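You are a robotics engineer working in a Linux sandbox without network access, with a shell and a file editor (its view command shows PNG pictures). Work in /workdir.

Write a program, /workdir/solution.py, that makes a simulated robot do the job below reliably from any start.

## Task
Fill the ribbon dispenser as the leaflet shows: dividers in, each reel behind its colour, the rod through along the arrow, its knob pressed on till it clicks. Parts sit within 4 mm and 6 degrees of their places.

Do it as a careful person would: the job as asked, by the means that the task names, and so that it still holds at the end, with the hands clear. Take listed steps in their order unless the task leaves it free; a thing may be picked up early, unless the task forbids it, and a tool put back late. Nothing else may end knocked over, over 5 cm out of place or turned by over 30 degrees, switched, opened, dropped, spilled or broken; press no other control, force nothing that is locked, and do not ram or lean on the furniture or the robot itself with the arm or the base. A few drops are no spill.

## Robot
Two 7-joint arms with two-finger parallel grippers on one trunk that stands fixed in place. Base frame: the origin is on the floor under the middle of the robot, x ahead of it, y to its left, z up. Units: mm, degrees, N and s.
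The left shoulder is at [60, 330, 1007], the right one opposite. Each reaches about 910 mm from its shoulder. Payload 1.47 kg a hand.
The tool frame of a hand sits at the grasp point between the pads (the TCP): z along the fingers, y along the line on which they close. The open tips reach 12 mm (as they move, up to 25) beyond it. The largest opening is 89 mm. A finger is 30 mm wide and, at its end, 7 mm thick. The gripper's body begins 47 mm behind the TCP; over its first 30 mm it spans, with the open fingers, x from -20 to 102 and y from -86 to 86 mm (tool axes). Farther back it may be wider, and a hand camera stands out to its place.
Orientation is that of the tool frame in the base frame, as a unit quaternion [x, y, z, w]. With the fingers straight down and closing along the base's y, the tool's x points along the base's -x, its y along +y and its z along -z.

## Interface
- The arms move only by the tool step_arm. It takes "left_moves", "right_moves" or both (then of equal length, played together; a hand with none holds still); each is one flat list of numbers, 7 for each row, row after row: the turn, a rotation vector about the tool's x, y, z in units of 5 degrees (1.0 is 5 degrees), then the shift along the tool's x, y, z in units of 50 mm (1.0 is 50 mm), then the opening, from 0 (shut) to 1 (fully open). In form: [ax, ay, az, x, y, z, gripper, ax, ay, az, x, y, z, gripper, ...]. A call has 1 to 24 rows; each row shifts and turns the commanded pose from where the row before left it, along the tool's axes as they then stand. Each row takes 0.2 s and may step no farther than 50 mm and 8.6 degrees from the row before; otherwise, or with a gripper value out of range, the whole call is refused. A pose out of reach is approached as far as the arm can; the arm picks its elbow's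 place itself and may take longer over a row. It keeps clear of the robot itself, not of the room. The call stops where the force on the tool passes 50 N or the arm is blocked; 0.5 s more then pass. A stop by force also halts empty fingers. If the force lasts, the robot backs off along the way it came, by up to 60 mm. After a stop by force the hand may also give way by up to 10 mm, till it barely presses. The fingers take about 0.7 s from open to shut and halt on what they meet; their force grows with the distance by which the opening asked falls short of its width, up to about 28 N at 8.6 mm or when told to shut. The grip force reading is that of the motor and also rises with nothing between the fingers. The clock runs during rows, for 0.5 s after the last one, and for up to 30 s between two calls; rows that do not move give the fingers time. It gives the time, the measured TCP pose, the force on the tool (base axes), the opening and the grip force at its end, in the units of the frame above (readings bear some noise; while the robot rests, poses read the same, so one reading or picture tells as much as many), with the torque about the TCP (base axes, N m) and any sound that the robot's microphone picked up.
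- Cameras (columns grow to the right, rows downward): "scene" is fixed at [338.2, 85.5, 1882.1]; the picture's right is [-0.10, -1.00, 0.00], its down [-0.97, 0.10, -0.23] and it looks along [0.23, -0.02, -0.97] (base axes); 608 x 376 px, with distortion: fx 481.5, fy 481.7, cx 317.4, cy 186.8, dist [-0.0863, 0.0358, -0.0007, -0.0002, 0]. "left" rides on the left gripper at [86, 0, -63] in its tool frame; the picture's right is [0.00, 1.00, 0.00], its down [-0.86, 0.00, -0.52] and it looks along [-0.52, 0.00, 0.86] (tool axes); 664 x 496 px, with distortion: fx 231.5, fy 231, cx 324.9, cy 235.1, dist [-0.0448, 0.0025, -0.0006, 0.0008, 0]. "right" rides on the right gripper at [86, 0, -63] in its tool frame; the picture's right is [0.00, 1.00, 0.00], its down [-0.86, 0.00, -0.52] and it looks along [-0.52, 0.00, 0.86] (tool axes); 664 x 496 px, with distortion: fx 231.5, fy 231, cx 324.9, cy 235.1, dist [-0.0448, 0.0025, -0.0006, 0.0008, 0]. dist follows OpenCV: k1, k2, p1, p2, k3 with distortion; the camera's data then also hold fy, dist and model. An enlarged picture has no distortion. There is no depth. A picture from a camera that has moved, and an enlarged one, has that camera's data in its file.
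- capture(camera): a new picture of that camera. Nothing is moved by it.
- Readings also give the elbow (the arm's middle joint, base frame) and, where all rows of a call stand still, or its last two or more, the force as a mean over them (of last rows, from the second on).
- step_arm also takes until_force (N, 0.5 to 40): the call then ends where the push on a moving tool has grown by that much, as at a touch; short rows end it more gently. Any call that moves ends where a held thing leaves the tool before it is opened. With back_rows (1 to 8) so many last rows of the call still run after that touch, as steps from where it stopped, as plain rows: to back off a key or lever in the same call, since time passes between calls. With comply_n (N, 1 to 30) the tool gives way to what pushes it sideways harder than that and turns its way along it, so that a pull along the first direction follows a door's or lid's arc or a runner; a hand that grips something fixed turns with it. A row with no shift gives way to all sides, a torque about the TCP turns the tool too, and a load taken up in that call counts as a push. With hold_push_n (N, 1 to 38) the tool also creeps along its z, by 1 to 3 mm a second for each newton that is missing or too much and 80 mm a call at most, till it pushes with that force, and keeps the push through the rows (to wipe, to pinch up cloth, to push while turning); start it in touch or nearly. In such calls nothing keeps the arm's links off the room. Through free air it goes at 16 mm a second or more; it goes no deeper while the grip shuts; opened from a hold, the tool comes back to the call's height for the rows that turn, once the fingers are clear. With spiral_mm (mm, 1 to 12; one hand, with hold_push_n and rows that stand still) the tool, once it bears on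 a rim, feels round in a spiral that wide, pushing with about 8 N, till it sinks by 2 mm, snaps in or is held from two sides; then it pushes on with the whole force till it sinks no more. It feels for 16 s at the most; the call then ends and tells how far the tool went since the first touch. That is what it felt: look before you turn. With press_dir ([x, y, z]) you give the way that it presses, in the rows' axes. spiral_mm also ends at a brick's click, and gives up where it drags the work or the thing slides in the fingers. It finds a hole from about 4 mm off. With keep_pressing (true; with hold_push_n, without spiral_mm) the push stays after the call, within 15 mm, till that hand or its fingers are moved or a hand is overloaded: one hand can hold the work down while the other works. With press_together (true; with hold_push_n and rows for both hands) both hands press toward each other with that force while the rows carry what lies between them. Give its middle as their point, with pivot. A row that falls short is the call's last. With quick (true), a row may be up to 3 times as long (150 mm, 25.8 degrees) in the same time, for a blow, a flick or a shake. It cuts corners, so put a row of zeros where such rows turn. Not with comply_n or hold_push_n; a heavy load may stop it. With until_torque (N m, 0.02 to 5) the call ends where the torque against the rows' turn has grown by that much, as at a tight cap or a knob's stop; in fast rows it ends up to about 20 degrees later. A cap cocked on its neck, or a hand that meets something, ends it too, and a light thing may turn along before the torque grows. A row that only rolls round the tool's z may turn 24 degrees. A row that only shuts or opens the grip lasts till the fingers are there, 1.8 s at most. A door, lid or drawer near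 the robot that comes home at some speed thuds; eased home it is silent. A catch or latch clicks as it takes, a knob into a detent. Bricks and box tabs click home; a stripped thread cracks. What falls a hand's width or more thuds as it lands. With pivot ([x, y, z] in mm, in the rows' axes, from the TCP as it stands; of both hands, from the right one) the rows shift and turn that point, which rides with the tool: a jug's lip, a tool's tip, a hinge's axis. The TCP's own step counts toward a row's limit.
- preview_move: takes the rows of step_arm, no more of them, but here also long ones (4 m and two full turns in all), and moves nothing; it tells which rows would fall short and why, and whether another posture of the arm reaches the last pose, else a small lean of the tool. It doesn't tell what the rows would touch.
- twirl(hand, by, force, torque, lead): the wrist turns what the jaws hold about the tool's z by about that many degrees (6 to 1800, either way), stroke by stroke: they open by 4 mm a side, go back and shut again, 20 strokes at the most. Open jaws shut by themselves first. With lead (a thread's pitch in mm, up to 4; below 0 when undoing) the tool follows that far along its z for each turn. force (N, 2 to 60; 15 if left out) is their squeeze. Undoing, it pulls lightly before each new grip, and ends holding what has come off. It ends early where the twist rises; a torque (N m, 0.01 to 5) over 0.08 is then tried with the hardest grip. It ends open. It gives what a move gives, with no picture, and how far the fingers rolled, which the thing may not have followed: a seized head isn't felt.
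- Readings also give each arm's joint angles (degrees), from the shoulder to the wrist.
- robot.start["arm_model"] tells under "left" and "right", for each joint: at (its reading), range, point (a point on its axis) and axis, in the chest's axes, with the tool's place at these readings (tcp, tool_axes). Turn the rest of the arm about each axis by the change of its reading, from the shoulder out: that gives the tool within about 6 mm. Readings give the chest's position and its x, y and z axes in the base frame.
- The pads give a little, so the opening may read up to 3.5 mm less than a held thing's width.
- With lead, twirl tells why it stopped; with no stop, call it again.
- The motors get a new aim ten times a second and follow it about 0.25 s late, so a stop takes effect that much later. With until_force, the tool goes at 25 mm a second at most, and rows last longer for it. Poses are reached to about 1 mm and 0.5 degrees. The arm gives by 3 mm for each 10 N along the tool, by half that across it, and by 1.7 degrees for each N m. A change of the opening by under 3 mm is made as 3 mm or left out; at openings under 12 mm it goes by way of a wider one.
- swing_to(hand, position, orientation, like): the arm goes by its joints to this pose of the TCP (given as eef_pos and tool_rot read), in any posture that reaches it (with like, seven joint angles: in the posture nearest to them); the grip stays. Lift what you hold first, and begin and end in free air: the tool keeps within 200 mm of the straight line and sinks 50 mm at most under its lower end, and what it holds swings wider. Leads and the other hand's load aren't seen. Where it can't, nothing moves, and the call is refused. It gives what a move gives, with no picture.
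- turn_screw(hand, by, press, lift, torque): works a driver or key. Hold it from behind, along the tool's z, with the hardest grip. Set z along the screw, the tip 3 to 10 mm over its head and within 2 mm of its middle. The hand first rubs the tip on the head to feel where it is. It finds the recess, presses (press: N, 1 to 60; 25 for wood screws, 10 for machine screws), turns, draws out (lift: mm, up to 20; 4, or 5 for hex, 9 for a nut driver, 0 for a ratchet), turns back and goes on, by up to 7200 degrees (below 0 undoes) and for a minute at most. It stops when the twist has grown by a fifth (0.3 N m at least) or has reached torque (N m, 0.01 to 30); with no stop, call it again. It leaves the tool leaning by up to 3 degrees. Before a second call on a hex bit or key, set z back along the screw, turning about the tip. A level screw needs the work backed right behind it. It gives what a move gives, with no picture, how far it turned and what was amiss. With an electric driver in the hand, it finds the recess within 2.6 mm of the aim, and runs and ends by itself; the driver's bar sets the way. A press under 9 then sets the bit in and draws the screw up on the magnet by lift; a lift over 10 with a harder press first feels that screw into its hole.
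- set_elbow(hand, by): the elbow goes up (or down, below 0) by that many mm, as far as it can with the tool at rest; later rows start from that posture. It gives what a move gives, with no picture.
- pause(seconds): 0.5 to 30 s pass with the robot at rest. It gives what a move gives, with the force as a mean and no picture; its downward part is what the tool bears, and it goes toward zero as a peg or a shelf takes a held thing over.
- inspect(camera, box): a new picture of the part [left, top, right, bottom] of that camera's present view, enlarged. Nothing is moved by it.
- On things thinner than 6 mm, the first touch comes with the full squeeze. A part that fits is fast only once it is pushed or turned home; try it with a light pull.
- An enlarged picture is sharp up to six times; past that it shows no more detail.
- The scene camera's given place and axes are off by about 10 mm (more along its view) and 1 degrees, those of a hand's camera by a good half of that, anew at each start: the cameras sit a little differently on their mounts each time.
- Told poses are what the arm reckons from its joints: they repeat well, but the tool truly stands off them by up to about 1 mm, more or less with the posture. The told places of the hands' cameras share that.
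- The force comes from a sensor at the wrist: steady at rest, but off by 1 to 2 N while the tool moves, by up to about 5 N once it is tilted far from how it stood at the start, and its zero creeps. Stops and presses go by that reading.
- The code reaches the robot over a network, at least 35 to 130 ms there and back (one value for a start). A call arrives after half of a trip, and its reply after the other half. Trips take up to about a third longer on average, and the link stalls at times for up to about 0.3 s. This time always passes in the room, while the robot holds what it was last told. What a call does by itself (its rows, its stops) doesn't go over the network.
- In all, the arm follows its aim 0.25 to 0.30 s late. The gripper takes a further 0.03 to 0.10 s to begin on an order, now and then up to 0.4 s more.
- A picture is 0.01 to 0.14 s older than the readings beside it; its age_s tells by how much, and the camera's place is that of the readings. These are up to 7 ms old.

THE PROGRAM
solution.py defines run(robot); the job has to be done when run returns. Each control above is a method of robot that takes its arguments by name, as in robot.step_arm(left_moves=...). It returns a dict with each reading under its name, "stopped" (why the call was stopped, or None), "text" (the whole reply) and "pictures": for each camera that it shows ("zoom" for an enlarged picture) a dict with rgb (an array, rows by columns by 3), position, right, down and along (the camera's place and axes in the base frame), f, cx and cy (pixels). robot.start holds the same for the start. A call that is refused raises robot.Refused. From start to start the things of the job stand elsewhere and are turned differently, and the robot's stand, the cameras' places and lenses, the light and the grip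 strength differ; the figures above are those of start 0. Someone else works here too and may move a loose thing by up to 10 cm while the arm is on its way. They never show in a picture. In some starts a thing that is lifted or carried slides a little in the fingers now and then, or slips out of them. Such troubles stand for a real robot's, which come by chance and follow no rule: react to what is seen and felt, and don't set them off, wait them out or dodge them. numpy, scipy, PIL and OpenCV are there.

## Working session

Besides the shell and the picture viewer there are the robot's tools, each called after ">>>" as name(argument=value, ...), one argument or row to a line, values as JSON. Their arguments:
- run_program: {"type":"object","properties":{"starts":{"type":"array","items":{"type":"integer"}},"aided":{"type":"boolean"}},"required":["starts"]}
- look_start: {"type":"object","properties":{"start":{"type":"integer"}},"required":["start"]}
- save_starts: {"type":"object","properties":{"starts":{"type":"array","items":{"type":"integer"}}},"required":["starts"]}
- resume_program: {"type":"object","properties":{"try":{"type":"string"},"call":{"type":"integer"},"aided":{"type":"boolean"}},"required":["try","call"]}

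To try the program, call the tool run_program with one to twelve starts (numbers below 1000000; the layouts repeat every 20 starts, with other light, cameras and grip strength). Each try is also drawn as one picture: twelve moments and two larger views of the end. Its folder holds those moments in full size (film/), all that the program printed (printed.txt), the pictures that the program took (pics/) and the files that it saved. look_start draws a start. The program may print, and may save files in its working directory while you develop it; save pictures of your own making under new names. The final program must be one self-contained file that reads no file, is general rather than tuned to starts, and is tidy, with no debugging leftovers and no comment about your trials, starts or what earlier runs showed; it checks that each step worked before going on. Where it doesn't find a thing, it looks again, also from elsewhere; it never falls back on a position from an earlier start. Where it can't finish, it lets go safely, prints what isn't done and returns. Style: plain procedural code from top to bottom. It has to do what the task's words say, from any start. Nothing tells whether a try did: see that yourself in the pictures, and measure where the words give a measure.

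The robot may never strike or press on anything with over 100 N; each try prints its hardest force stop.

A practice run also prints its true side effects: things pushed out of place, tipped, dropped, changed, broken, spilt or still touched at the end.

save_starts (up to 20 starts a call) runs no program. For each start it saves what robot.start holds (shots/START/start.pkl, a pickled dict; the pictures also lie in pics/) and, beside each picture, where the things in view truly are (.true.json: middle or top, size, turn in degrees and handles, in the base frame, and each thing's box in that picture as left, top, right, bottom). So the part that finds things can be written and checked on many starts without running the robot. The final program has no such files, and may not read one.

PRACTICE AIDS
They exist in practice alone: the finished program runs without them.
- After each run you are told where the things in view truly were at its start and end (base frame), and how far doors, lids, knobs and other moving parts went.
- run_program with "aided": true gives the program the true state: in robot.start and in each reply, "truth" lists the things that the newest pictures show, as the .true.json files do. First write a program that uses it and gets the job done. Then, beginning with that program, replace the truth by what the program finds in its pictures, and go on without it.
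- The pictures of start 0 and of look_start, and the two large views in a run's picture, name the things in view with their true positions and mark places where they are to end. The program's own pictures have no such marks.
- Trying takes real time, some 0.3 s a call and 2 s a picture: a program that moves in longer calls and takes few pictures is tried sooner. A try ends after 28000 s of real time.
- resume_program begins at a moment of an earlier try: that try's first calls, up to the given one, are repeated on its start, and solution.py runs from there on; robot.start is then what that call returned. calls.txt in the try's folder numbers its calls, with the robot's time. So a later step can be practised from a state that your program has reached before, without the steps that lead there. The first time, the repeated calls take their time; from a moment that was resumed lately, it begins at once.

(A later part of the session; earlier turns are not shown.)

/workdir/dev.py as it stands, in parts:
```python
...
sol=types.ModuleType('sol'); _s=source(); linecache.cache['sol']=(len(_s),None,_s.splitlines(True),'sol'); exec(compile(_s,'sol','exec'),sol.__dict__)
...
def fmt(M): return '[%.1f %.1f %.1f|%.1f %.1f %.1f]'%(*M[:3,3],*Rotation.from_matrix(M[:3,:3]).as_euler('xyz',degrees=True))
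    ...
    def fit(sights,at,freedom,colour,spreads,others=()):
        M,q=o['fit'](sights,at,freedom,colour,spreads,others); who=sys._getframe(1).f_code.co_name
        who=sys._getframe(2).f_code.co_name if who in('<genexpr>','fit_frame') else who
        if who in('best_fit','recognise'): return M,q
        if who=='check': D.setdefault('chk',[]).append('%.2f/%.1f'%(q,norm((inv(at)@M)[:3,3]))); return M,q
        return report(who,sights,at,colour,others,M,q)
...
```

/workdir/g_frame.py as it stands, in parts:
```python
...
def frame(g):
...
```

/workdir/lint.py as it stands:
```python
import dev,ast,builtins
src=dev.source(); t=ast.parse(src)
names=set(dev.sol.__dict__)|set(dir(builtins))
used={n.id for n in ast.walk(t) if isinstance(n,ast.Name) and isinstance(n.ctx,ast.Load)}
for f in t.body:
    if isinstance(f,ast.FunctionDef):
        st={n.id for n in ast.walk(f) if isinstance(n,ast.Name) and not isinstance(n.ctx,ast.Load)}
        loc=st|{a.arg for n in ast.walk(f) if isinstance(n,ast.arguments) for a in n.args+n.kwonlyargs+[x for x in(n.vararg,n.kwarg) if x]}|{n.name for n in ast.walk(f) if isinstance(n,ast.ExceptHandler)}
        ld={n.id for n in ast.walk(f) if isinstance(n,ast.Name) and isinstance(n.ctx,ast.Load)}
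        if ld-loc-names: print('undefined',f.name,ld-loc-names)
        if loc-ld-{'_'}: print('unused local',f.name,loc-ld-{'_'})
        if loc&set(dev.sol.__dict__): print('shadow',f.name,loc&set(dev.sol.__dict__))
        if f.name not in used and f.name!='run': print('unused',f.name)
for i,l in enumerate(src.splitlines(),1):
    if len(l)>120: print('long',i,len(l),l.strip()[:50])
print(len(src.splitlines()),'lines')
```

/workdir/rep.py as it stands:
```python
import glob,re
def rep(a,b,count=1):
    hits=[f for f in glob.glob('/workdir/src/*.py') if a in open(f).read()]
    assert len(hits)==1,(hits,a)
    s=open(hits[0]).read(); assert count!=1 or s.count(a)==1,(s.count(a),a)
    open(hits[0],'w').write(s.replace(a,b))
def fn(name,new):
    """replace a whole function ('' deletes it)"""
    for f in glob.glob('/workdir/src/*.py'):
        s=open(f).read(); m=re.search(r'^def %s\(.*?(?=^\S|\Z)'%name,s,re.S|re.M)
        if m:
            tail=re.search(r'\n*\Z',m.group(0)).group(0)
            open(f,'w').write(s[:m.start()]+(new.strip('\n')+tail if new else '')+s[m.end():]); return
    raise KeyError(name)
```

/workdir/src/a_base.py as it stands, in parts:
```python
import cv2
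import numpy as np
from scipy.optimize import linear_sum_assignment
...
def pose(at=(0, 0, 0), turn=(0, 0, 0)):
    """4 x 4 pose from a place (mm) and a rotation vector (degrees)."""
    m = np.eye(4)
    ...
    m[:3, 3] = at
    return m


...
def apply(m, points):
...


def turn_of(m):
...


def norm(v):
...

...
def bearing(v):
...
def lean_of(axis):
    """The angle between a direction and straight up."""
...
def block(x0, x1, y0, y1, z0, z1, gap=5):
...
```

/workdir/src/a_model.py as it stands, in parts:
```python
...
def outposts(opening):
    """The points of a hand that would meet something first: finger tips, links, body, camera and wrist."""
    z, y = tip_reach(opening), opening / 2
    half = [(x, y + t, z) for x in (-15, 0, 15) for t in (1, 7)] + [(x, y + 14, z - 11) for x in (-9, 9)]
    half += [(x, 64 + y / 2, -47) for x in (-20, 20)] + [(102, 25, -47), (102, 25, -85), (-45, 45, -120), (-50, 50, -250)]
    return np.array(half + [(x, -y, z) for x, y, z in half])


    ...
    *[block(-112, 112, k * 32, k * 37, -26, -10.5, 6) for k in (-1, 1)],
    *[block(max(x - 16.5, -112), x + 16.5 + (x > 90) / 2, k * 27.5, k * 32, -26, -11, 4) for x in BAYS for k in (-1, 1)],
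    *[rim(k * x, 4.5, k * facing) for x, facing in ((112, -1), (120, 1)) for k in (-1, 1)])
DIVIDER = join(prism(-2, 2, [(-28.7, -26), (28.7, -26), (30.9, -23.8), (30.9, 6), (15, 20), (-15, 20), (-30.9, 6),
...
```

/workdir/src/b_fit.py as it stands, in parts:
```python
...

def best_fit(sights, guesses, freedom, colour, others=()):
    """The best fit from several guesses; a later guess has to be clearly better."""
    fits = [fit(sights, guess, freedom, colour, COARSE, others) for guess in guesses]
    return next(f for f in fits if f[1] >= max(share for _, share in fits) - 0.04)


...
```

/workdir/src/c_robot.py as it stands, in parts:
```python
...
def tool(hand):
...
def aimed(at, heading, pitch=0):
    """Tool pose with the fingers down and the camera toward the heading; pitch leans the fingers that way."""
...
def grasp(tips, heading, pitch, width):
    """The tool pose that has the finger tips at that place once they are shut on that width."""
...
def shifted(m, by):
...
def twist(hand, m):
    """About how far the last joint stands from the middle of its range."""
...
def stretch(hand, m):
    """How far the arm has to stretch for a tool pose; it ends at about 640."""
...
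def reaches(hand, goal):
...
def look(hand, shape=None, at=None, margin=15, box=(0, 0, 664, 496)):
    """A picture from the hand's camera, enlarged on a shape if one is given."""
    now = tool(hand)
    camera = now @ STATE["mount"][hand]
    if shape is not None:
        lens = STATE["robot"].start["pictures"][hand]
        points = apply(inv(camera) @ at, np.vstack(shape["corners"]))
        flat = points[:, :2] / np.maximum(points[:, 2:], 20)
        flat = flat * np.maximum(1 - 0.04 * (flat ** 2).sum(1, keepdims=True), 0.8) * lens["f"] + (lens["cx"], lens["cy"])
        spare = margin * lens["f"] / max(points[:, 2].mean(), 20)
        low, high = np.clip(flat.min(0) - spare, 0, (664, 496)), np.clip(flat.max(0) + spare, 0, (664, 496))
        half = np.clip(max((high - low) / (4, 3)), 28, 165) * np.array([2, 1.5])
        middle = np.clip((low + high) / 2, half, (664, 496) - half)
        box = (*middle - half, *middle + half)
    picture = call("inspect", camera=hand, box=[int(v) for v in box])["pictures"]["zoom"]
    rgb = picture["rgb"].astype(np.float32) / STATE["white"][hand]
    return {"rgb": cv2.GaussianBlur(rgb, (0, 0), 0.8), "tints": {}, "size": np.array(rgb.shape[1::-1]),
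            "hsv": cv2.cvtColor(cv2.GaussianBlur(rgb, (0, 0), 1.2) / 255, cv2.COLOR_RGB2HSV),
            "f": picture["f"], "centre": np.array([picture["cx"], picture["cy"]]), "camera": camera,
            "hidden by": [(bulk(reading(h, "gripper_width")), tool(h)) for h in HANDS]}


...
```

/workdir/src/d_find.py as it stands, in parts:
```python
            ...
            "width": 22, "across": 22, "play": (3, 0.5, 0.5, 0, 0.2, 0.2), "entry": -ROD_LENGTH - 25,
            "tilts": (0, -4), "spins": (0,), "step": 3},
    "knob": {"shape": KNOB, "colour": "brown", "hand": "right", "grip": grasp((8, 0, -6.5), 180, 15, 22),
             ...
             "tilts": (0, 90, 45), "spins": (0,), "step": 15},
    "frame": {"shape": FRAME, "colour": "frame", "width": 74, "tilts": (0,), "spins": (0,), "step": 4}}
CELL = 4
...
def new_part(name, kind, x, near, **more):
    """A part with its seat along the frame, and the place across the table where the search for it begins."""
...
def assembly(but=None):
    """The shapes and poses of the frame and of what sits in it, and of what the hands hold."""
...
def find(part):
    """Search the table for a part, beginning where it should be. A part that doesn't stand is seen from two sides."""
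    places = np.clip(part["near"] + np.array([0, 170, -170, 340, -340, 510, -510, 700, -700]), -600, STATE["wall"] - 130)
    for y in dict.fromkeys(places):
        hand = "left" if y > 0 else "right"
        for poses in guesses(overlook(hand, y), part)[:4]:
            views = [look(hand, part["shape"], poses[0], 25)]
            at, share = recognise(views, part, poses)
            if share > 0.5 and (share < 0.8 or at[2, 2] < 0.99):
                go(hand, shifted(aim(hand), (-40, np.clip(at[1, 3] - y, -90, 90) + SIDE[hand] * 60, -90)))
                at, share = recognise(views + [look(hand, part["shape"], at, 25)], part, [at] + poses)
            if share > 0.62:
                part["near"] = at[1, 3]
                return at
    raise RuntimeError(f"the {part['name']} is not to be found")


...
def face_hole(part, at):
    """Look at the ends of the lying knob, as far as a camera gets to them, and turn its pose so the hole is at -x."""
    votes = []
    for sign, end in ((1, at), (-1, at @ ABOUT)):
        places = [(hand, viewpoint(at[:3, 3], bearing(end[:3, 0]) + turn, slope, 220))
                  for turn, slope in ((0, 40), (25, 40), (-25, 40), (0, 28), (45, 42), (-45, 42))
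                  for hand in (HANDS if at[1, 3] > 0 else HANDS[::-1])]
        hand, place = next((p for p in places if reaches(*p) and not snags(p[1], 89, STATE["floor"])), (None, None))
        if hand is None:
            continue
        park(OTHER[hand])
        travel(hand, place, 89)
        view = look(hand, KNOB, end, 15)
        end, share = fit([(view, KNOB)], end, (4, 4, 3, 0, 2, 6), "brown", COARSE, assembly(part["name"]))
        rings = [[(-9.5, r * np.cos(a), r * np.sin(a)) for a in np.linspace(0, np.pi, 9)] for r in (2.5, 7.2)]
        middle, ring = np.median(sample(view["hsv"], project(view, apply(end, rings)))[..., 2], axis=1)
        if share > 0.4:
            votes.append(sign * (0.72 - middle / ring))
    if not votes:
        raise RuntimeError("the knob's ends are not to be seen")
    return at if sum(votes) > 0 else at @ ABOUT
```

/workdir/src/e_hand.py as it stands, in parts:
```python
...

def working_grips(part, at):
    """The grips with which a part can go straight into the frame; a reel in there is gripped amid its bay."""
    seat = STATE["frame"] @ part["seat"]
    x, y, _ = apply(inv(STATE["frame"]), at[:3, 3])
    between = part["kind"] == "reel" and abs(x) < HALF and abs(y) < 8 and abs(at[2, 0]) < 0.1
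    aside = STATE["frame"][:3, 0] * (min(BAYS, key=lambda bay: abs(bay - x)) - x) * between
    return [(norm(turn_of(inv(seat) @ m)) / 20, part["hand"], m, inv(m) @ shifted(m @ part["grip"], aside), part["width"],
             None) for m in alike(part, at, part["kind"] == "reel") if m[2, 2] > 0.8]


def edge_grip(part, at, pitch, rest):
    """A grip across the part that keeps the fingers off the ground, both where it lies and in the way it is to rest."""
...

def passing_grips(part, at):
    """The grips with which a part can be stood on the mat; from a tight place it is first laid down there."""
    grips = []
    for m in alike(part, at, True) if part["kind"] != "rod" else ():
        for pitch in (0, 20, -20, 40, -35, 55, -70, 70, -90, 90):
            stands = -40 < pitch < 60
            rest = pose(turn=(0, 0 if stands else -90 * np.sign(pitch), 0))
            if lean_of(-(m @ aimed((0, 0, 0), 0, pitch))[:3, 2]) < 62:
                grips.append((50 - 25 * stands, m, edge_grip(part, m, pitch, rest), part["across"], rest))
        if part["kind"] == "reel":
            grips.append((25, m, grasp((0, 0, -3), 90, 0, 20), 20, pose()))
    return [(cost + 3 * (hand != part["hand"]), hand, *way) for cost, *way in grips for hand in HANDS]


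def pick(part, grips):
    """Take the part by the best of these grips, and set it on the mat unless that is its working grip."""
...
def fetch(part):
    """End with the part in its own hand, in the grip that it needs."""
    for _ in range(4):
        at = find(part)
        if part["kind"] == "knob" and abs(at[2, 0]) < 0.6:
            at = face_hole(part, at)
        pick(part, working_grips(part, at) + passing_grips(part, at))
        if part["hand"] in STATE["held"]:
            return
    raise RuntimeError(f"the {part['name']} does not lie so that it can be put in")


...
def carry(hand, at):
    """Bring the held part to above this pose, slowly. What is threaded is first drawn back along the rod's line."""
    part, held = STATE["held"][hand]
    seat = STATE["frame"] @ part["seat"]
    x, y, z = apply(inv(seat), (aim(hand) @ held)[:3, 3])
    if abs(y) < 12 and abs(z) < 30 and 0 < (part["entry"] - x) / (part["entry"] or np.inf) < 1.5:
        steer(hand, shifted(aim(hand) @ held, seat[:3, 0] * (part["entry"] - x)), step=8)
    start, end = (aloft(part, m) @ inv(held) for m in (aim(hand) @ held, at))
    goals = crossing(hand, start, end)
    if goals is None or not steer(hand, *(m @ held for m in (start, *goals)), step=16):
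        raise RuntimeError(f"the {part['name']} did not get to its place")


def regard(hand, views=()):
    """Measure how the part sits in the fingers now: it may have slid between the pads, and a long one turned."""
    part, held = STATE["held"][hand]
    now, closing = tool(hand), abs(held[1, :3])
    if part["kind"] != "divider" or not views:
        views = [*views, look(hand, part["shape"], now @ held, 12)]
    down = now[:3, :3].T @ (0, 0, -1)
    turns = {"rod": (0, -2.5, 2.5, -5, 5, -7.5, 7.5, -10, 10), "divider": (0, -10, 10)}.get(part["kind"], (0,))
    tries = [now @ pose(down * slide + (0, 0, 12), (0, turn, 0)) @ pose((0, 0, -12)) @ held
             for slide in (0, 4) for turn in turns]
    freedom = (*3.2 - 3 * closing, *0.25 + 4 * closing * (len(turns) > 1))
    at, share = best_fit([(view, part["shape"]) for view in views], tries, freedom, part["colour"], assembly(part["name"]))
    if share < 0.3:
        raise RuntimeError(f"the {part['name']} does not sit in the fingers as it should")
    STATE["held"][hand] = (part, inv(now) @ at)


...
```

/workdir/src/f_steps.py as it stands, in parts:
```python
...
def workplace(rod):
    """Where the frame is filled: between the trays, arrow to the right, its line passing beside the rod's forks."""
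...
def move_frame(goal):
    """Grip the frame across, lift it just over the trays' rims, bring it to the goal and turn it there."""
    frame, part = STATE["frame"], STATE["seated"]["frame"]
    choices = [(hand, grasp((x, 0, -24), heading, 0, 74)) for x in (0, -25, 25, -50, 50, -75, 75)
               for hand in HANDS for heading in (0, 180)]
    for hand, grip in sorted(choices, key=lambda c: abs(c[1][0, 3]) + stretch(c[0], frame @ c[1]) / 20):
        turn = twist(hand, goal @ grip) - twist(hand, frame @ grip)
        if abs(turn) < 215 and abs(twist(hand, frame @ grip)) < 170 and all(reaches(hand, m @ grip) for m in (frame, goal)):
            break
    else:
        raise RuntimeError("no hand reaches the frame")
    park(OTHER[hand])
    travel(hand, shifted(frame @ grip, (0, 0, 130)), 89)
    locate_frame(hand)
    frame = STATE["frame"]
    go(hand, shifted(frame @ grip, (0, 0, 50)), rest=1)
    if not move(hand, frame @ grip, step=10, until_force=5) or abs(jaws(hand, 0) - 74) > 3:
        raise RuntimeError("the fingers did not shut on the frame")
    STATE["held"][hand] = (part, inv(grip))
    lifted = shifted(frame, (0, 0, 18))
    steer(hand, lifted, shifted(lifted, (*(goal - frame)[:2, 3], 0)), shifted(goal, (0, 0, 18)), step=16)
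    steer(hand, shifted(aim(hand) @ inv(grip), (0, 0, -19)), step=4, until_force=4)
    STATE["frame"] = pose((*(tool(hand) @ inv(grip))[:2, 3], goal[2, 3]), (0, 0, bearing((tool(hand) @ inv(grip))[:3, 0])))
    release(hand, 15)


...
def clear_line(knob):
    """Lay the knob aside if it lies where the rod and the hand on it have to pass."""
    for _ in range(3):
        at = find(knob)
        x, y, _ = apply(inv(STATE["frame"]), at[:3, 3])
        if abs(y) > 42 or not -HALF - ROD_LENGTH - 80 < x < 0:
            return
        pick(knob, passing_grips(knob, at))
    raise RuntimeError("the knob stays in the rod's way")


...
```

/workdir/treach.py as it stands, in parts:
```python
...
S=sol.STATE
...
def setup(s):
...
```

```bash
cd /workdir; python - <<'E'
from rep import *
rep('''"tilts": (0, -4), "spins"''','''"tilts": (0,), "spins"''')
rep('''    if abs(y) < 12 and abs(z) < 30 and 0 < (part["entry"] - x) / (part["entry"] or np.inf) < 1.5:''','''    if part["entry"] and abs(y) < 12 and abs(z) < 30 and -0.5 < x / part["entry"] < 1:''')
fn('alike','''
def spun(part, at):
    """The poses about its own axis in which a part looks the same as at this one."""
    if part["kind"] == "divider":
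        return [at]
    level = at @ pose(turn=(-np.degrees(np.arctan2(at[2, 1], at[2, 2])), 0, 0))
    return [level @ pose(turn=(spin, 0, 0)) for spin in range(0, 360, 20)]
''')
fn('working_grips','''
def working_grips(part, at):
    """The grips with which a part can go straight into the frame; a reel in there is gripped amid its bay."""
    seat = STATE["frame"] @ part["seat"]
    x, y, _ = apply(inv(STATE["frame"]), at[:3, 3])
    between = part["kind"] == "reel" and abs(x) < HALF and abs(y) < 8 and abs(at[2, 0]) < 0.1
    aside = STATE["frame"][:3, 0] * (min(BAYS, key=lambda bay: abs(bay - x)) - x) * between
    ways = spun(part, at) + ([] if part["entry"] else spun(part, at @ ABOUT))
    return [(norm(turn_of(inv(seat) @ m)) / 20, part["hand"], m, inv(m) @ shifted(m @ part["grip"], aside),
             part["width"], None) for m in ways if m[2, 2] > 0.8]
''')
fn('passing_grips','''
def passing_grips(part, at):
    """The grips with which a part can be stood on the mat; from a tight place it is first laid down there."""
    grips = []
    for m, flip in product(spun(part, at) if part["kind"] != "rod" else (), (pose(), ABOUT)):
        for pitch in (0, 20, -20, 40, -35, 55, -70, 70, -90, 90):
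            stands = -40 < pitch < 60
            rest = pose(turn=(0, 0 if stands else -90 * np.sign(pitch), 0))
            if lean_of(-(m @ flip @ aimed((0, 0, 0), 0, pitch))[:3, 2]) < 62:
                grip = flip @ edge_grip(part, m @ flip, pitch, rest)
                grips.append((50 - 25 * stands, m, grip, part["across"], rest @ flip))
        if part["kind"] == "reel":
            grips.append((25, m, flip @ grasp((0, 0, -3), 90, 0, 20), 20, pose()))
    return [(cost + 3 * (hand != part["hand"]), hand, *way) for cost, *way in grips for hand in HANDS]
''')
rep('''import cv2
''','''from itertools import product

import cv2
''')
rep('''        pick(knob, passing_grips(knob, at))
    raise''','''        pick(knob, passing_grips(knob, face_hole(knob, at)))
    raise''')
rep('''        if part["kind"] == "knob" and abs(at[2, 0]) < 0.6:
            at = face_hole(part, at)
''','''        at = face_hole(part, at) if part["kind"] == "knob" else at
''')
rep('''    votes = []
    for sign, end''','''    if abs(at[2, 0]) > 0.6:
        return at
    votes = []
    for sign, end''')
rep('''def best_fit(sights, guesses, freedom, colour, others=()):
    """The best fit from several guesses; a later guess has to be clearly better."""
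    fits = [fit(sights, guess, freedom, colour, COARSE, others) for guess in guesses]''','''def best_fit(sights, tries, freedom, colour, others=()):
    """The best fit from several guesses; a later guess has to be clearly better."""
    fits = [fit(sights, guess, freedom, colour, COARSE, others) for guess in tries]''')
rep('''    half += [(x, 64 + y / 2, -47) for x in (-20, 20)] + [(102, 25, -47), (102, 25, -85), (-45, 45, -120), (-50, 50, -250)]''',
'''    half += [(x, 64 + y / 2, -47) for x in (-20, 20)]
    half += [(102, 25, -47), (102, 25, -85), (-45, 45, -120), (-50, 50, -250)]''')
rep('''    *[block(max(x - 16.5, -112), x + 16.5 + (x > 90) / 2, k * 27.5, k * 32, -26, -11, 4) for x in BAYS for k in (-1, 1)],''',
'''    *[block(max(x - 16.5, -112), x + 16.5 + (x > 90) / 2, k * 27.5, k * 32, -26, -11, 4)
      for x in BAYS for k in (-1, 1)],''')
rep('''        flat = flat * np.maximum(1 - 0.04 * (flat ** 2).sum(1, keepdims=True), 0.8) * lens["f"] + (lens["cx"], lens["cy"])''',
'''        flat *= np.maximum(1 - 0.04 * (flat ** 2).sum(1, keepdims=True), 0.8)
        flat = flat * lens["f"] + (lens["cx"], lens["cy"])''')
rep('''    places = np.clip(part["near"] + np.array([0, 170, -170, 340, -340, 510, -510, 700, -700]), -600, STATE["wall"] - 130)
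    for y in dict.fromkeys(places):''','''    places = part["near"] + np.array([0, 170, -170, 340, -340, 510, -510, 700, -700])
    for y in dict.fromkeys(np.clip(places, -600, STATE["wall"] - 130)):''')
rep('''    at, share = best_fit([(view, part["shape"]) for view in views], tries, freedom, part["colour"], assembly(part["name"]))''',
'''    sights = [(view, part["shape"]) for view in views]
    at, share = best_fit(sights, tries, freedom, part["colour"], assembly(part["name"]))''')
rep('''        turn = twist(hand, goal @ grip) - twist(hand, frame @ grip)
        if abs(turn) < 215 and abs(twist(hand, frame @ grip)) < 170 and all(reaches(hand, m @ grip) for m in (frame, goal)):''',
'''        first, last = twist(hand, frame @ grip), twist(hand, goal @ grip)
        if abs(last - first) < 215 and abs(first) < 170 and all(reaches(hand, m @ grip) for m in (frame, goal)):''')
rep('''    STATE["frame"] = pose((*(tool(hand) @ inv(grip))[:2, 3], goal[2, 3]), (0, 0, bearing((tool(hand) @ inv(grip))[:3, 0])))''',
'''    frame = tool(hand) @ inv(grip)
    STATE["frame"] = pose((*frame[:2, 3], goal[2, 3]), (0, 0, bearing(frame[:3, 0])))''')
E
python lint.py; cat > t15.py <<'E'
# offline: clear_line choices on a synthetic mat
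from treach import *
import time
for s in range(20):
    T=setup(s); rod=T['ribbon rod']['centre']; reels=[t['centre'] for n,t in T.items() if 'satin' in n]
    ry=max(r[1] for r in reels) if reels else rod[1]-520
    a,b=rod[1]-240,ry+60
    X,Y=GRID[...,0],GRID[...,1]
    S.update(front=rod[0]-154,back=rod[0]+200,wall=rod[1]+240)
    S['mat']=(X>rod[0]-140)&(X<rod[0]+200)&(Y<rod[1]+240)&~((X>rod[0]-100)&(X<rod[0]+140)&((Y>a)|(Y<b)))
    S['floor']=(X>rod[0]-140)
    S['frame']=pose((rod[0],(a+b)/2,776),(0,0,-90)); F=S['workplace']=S['frame']=sol.workplace(pose(rod))
    if F[0,3]>rod[0]: continue
    k=sol.new_part('knob','knob',130.5,0); at=pose((rod[0]-59,rod[1]-155,762),(0,0,-90))
    got=[]
    sol.park=lambda h:0; sol.take=lambda h,p,m,g,w:got.append((h,fmt(m@g))); sol.put_down=lambda h,sp:got.append(sp)
    t=time.time(); sol.pick(k,sol.passing_grips(k,at)); sp=got[1]
    later=sp@k['grip']
    print(s,int(rod[0]),F[:2,3],got[0],fmt(sp),'later %d'%stretch('right',later),'%.1fs'%(time.time()-t))
E
python t15.py
```

```text
1331 lines
0 594 [539. -18.] ('right', '[535.0 175.0 778.0|180.0 0.0 -90.0]') [660.0 -36.0 751.0|0.0 0.0 -90.0] later 561 0.2s
3 544 [ 489. -166.] ('right', '[485.0 25.0 778.0|180.0 0.0 -90.0]') [612.0 -132.0 751.0|0.0 0.0 -90.0] later 489 0.2s
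4 539 [484.  38.] ('right', '[480.0 224.0 778.0|180.0 0.0 -90.0]') [596.0 12.0 751.0|0.0 0.0 -90.0] later 522 0.2s
7 644 [ 589. -150.] ('right', '[585.0 25.0 778.0|180.0 0.0 -90.0]') [708.0 -132.0 751.0|0.0 0.0 -90.0] later 583 0.2s
8 594 [ 539. -108.] ('right', '[535.0 75.0 778.0|180.0 0.0 -90.0]') [660.0 -84.0 751.0|0.0 0.0 -90.0] later 547 0.2s
11 544 [ 489. -106.] ('right', '[485.0 75.0 778.0|180.0 0.0 -90.0]') [596.0 -84.0 751.0|0.0 0.0 -90.0] later 485 0.2s
13 544 [ 489. -112.] ('right', '[485.0 75.0 778.0|180.0 0.0 -90.0]') [596.0 -84.0 751.0|0.0 0.0 -90.0] later 485 0.2s
14 644 [589. -10.] ('left', '[585.0 175.0 778.0|180.0 0.0 -90.0]') [676.0 12.0 751.0|0.0 0.0 -90.0] later 594 0.2s
15 594 [ 539. -146.] ('right', '[535.0 25.0 778.0|180.0 0.0 -90.0]') [660.0 -132.0 751.0|0.0 0.0 -90.0] later 535 0.2s
16 644 [ 589. -104.] ('right', '[585.0 75.0 778.0|180.0 0.0 -90.0]') [708.0 -84.0 751.0|0.0 0.0 -90.0] later 593 0.2s
17 594 [ 539. -148.] ('right', '[535.0 25.0 778.0|180.0 0.0 -90.0]') [660.0 -132.0 751.0|0.0 0.0 -90.0] later 535 0.2s
```

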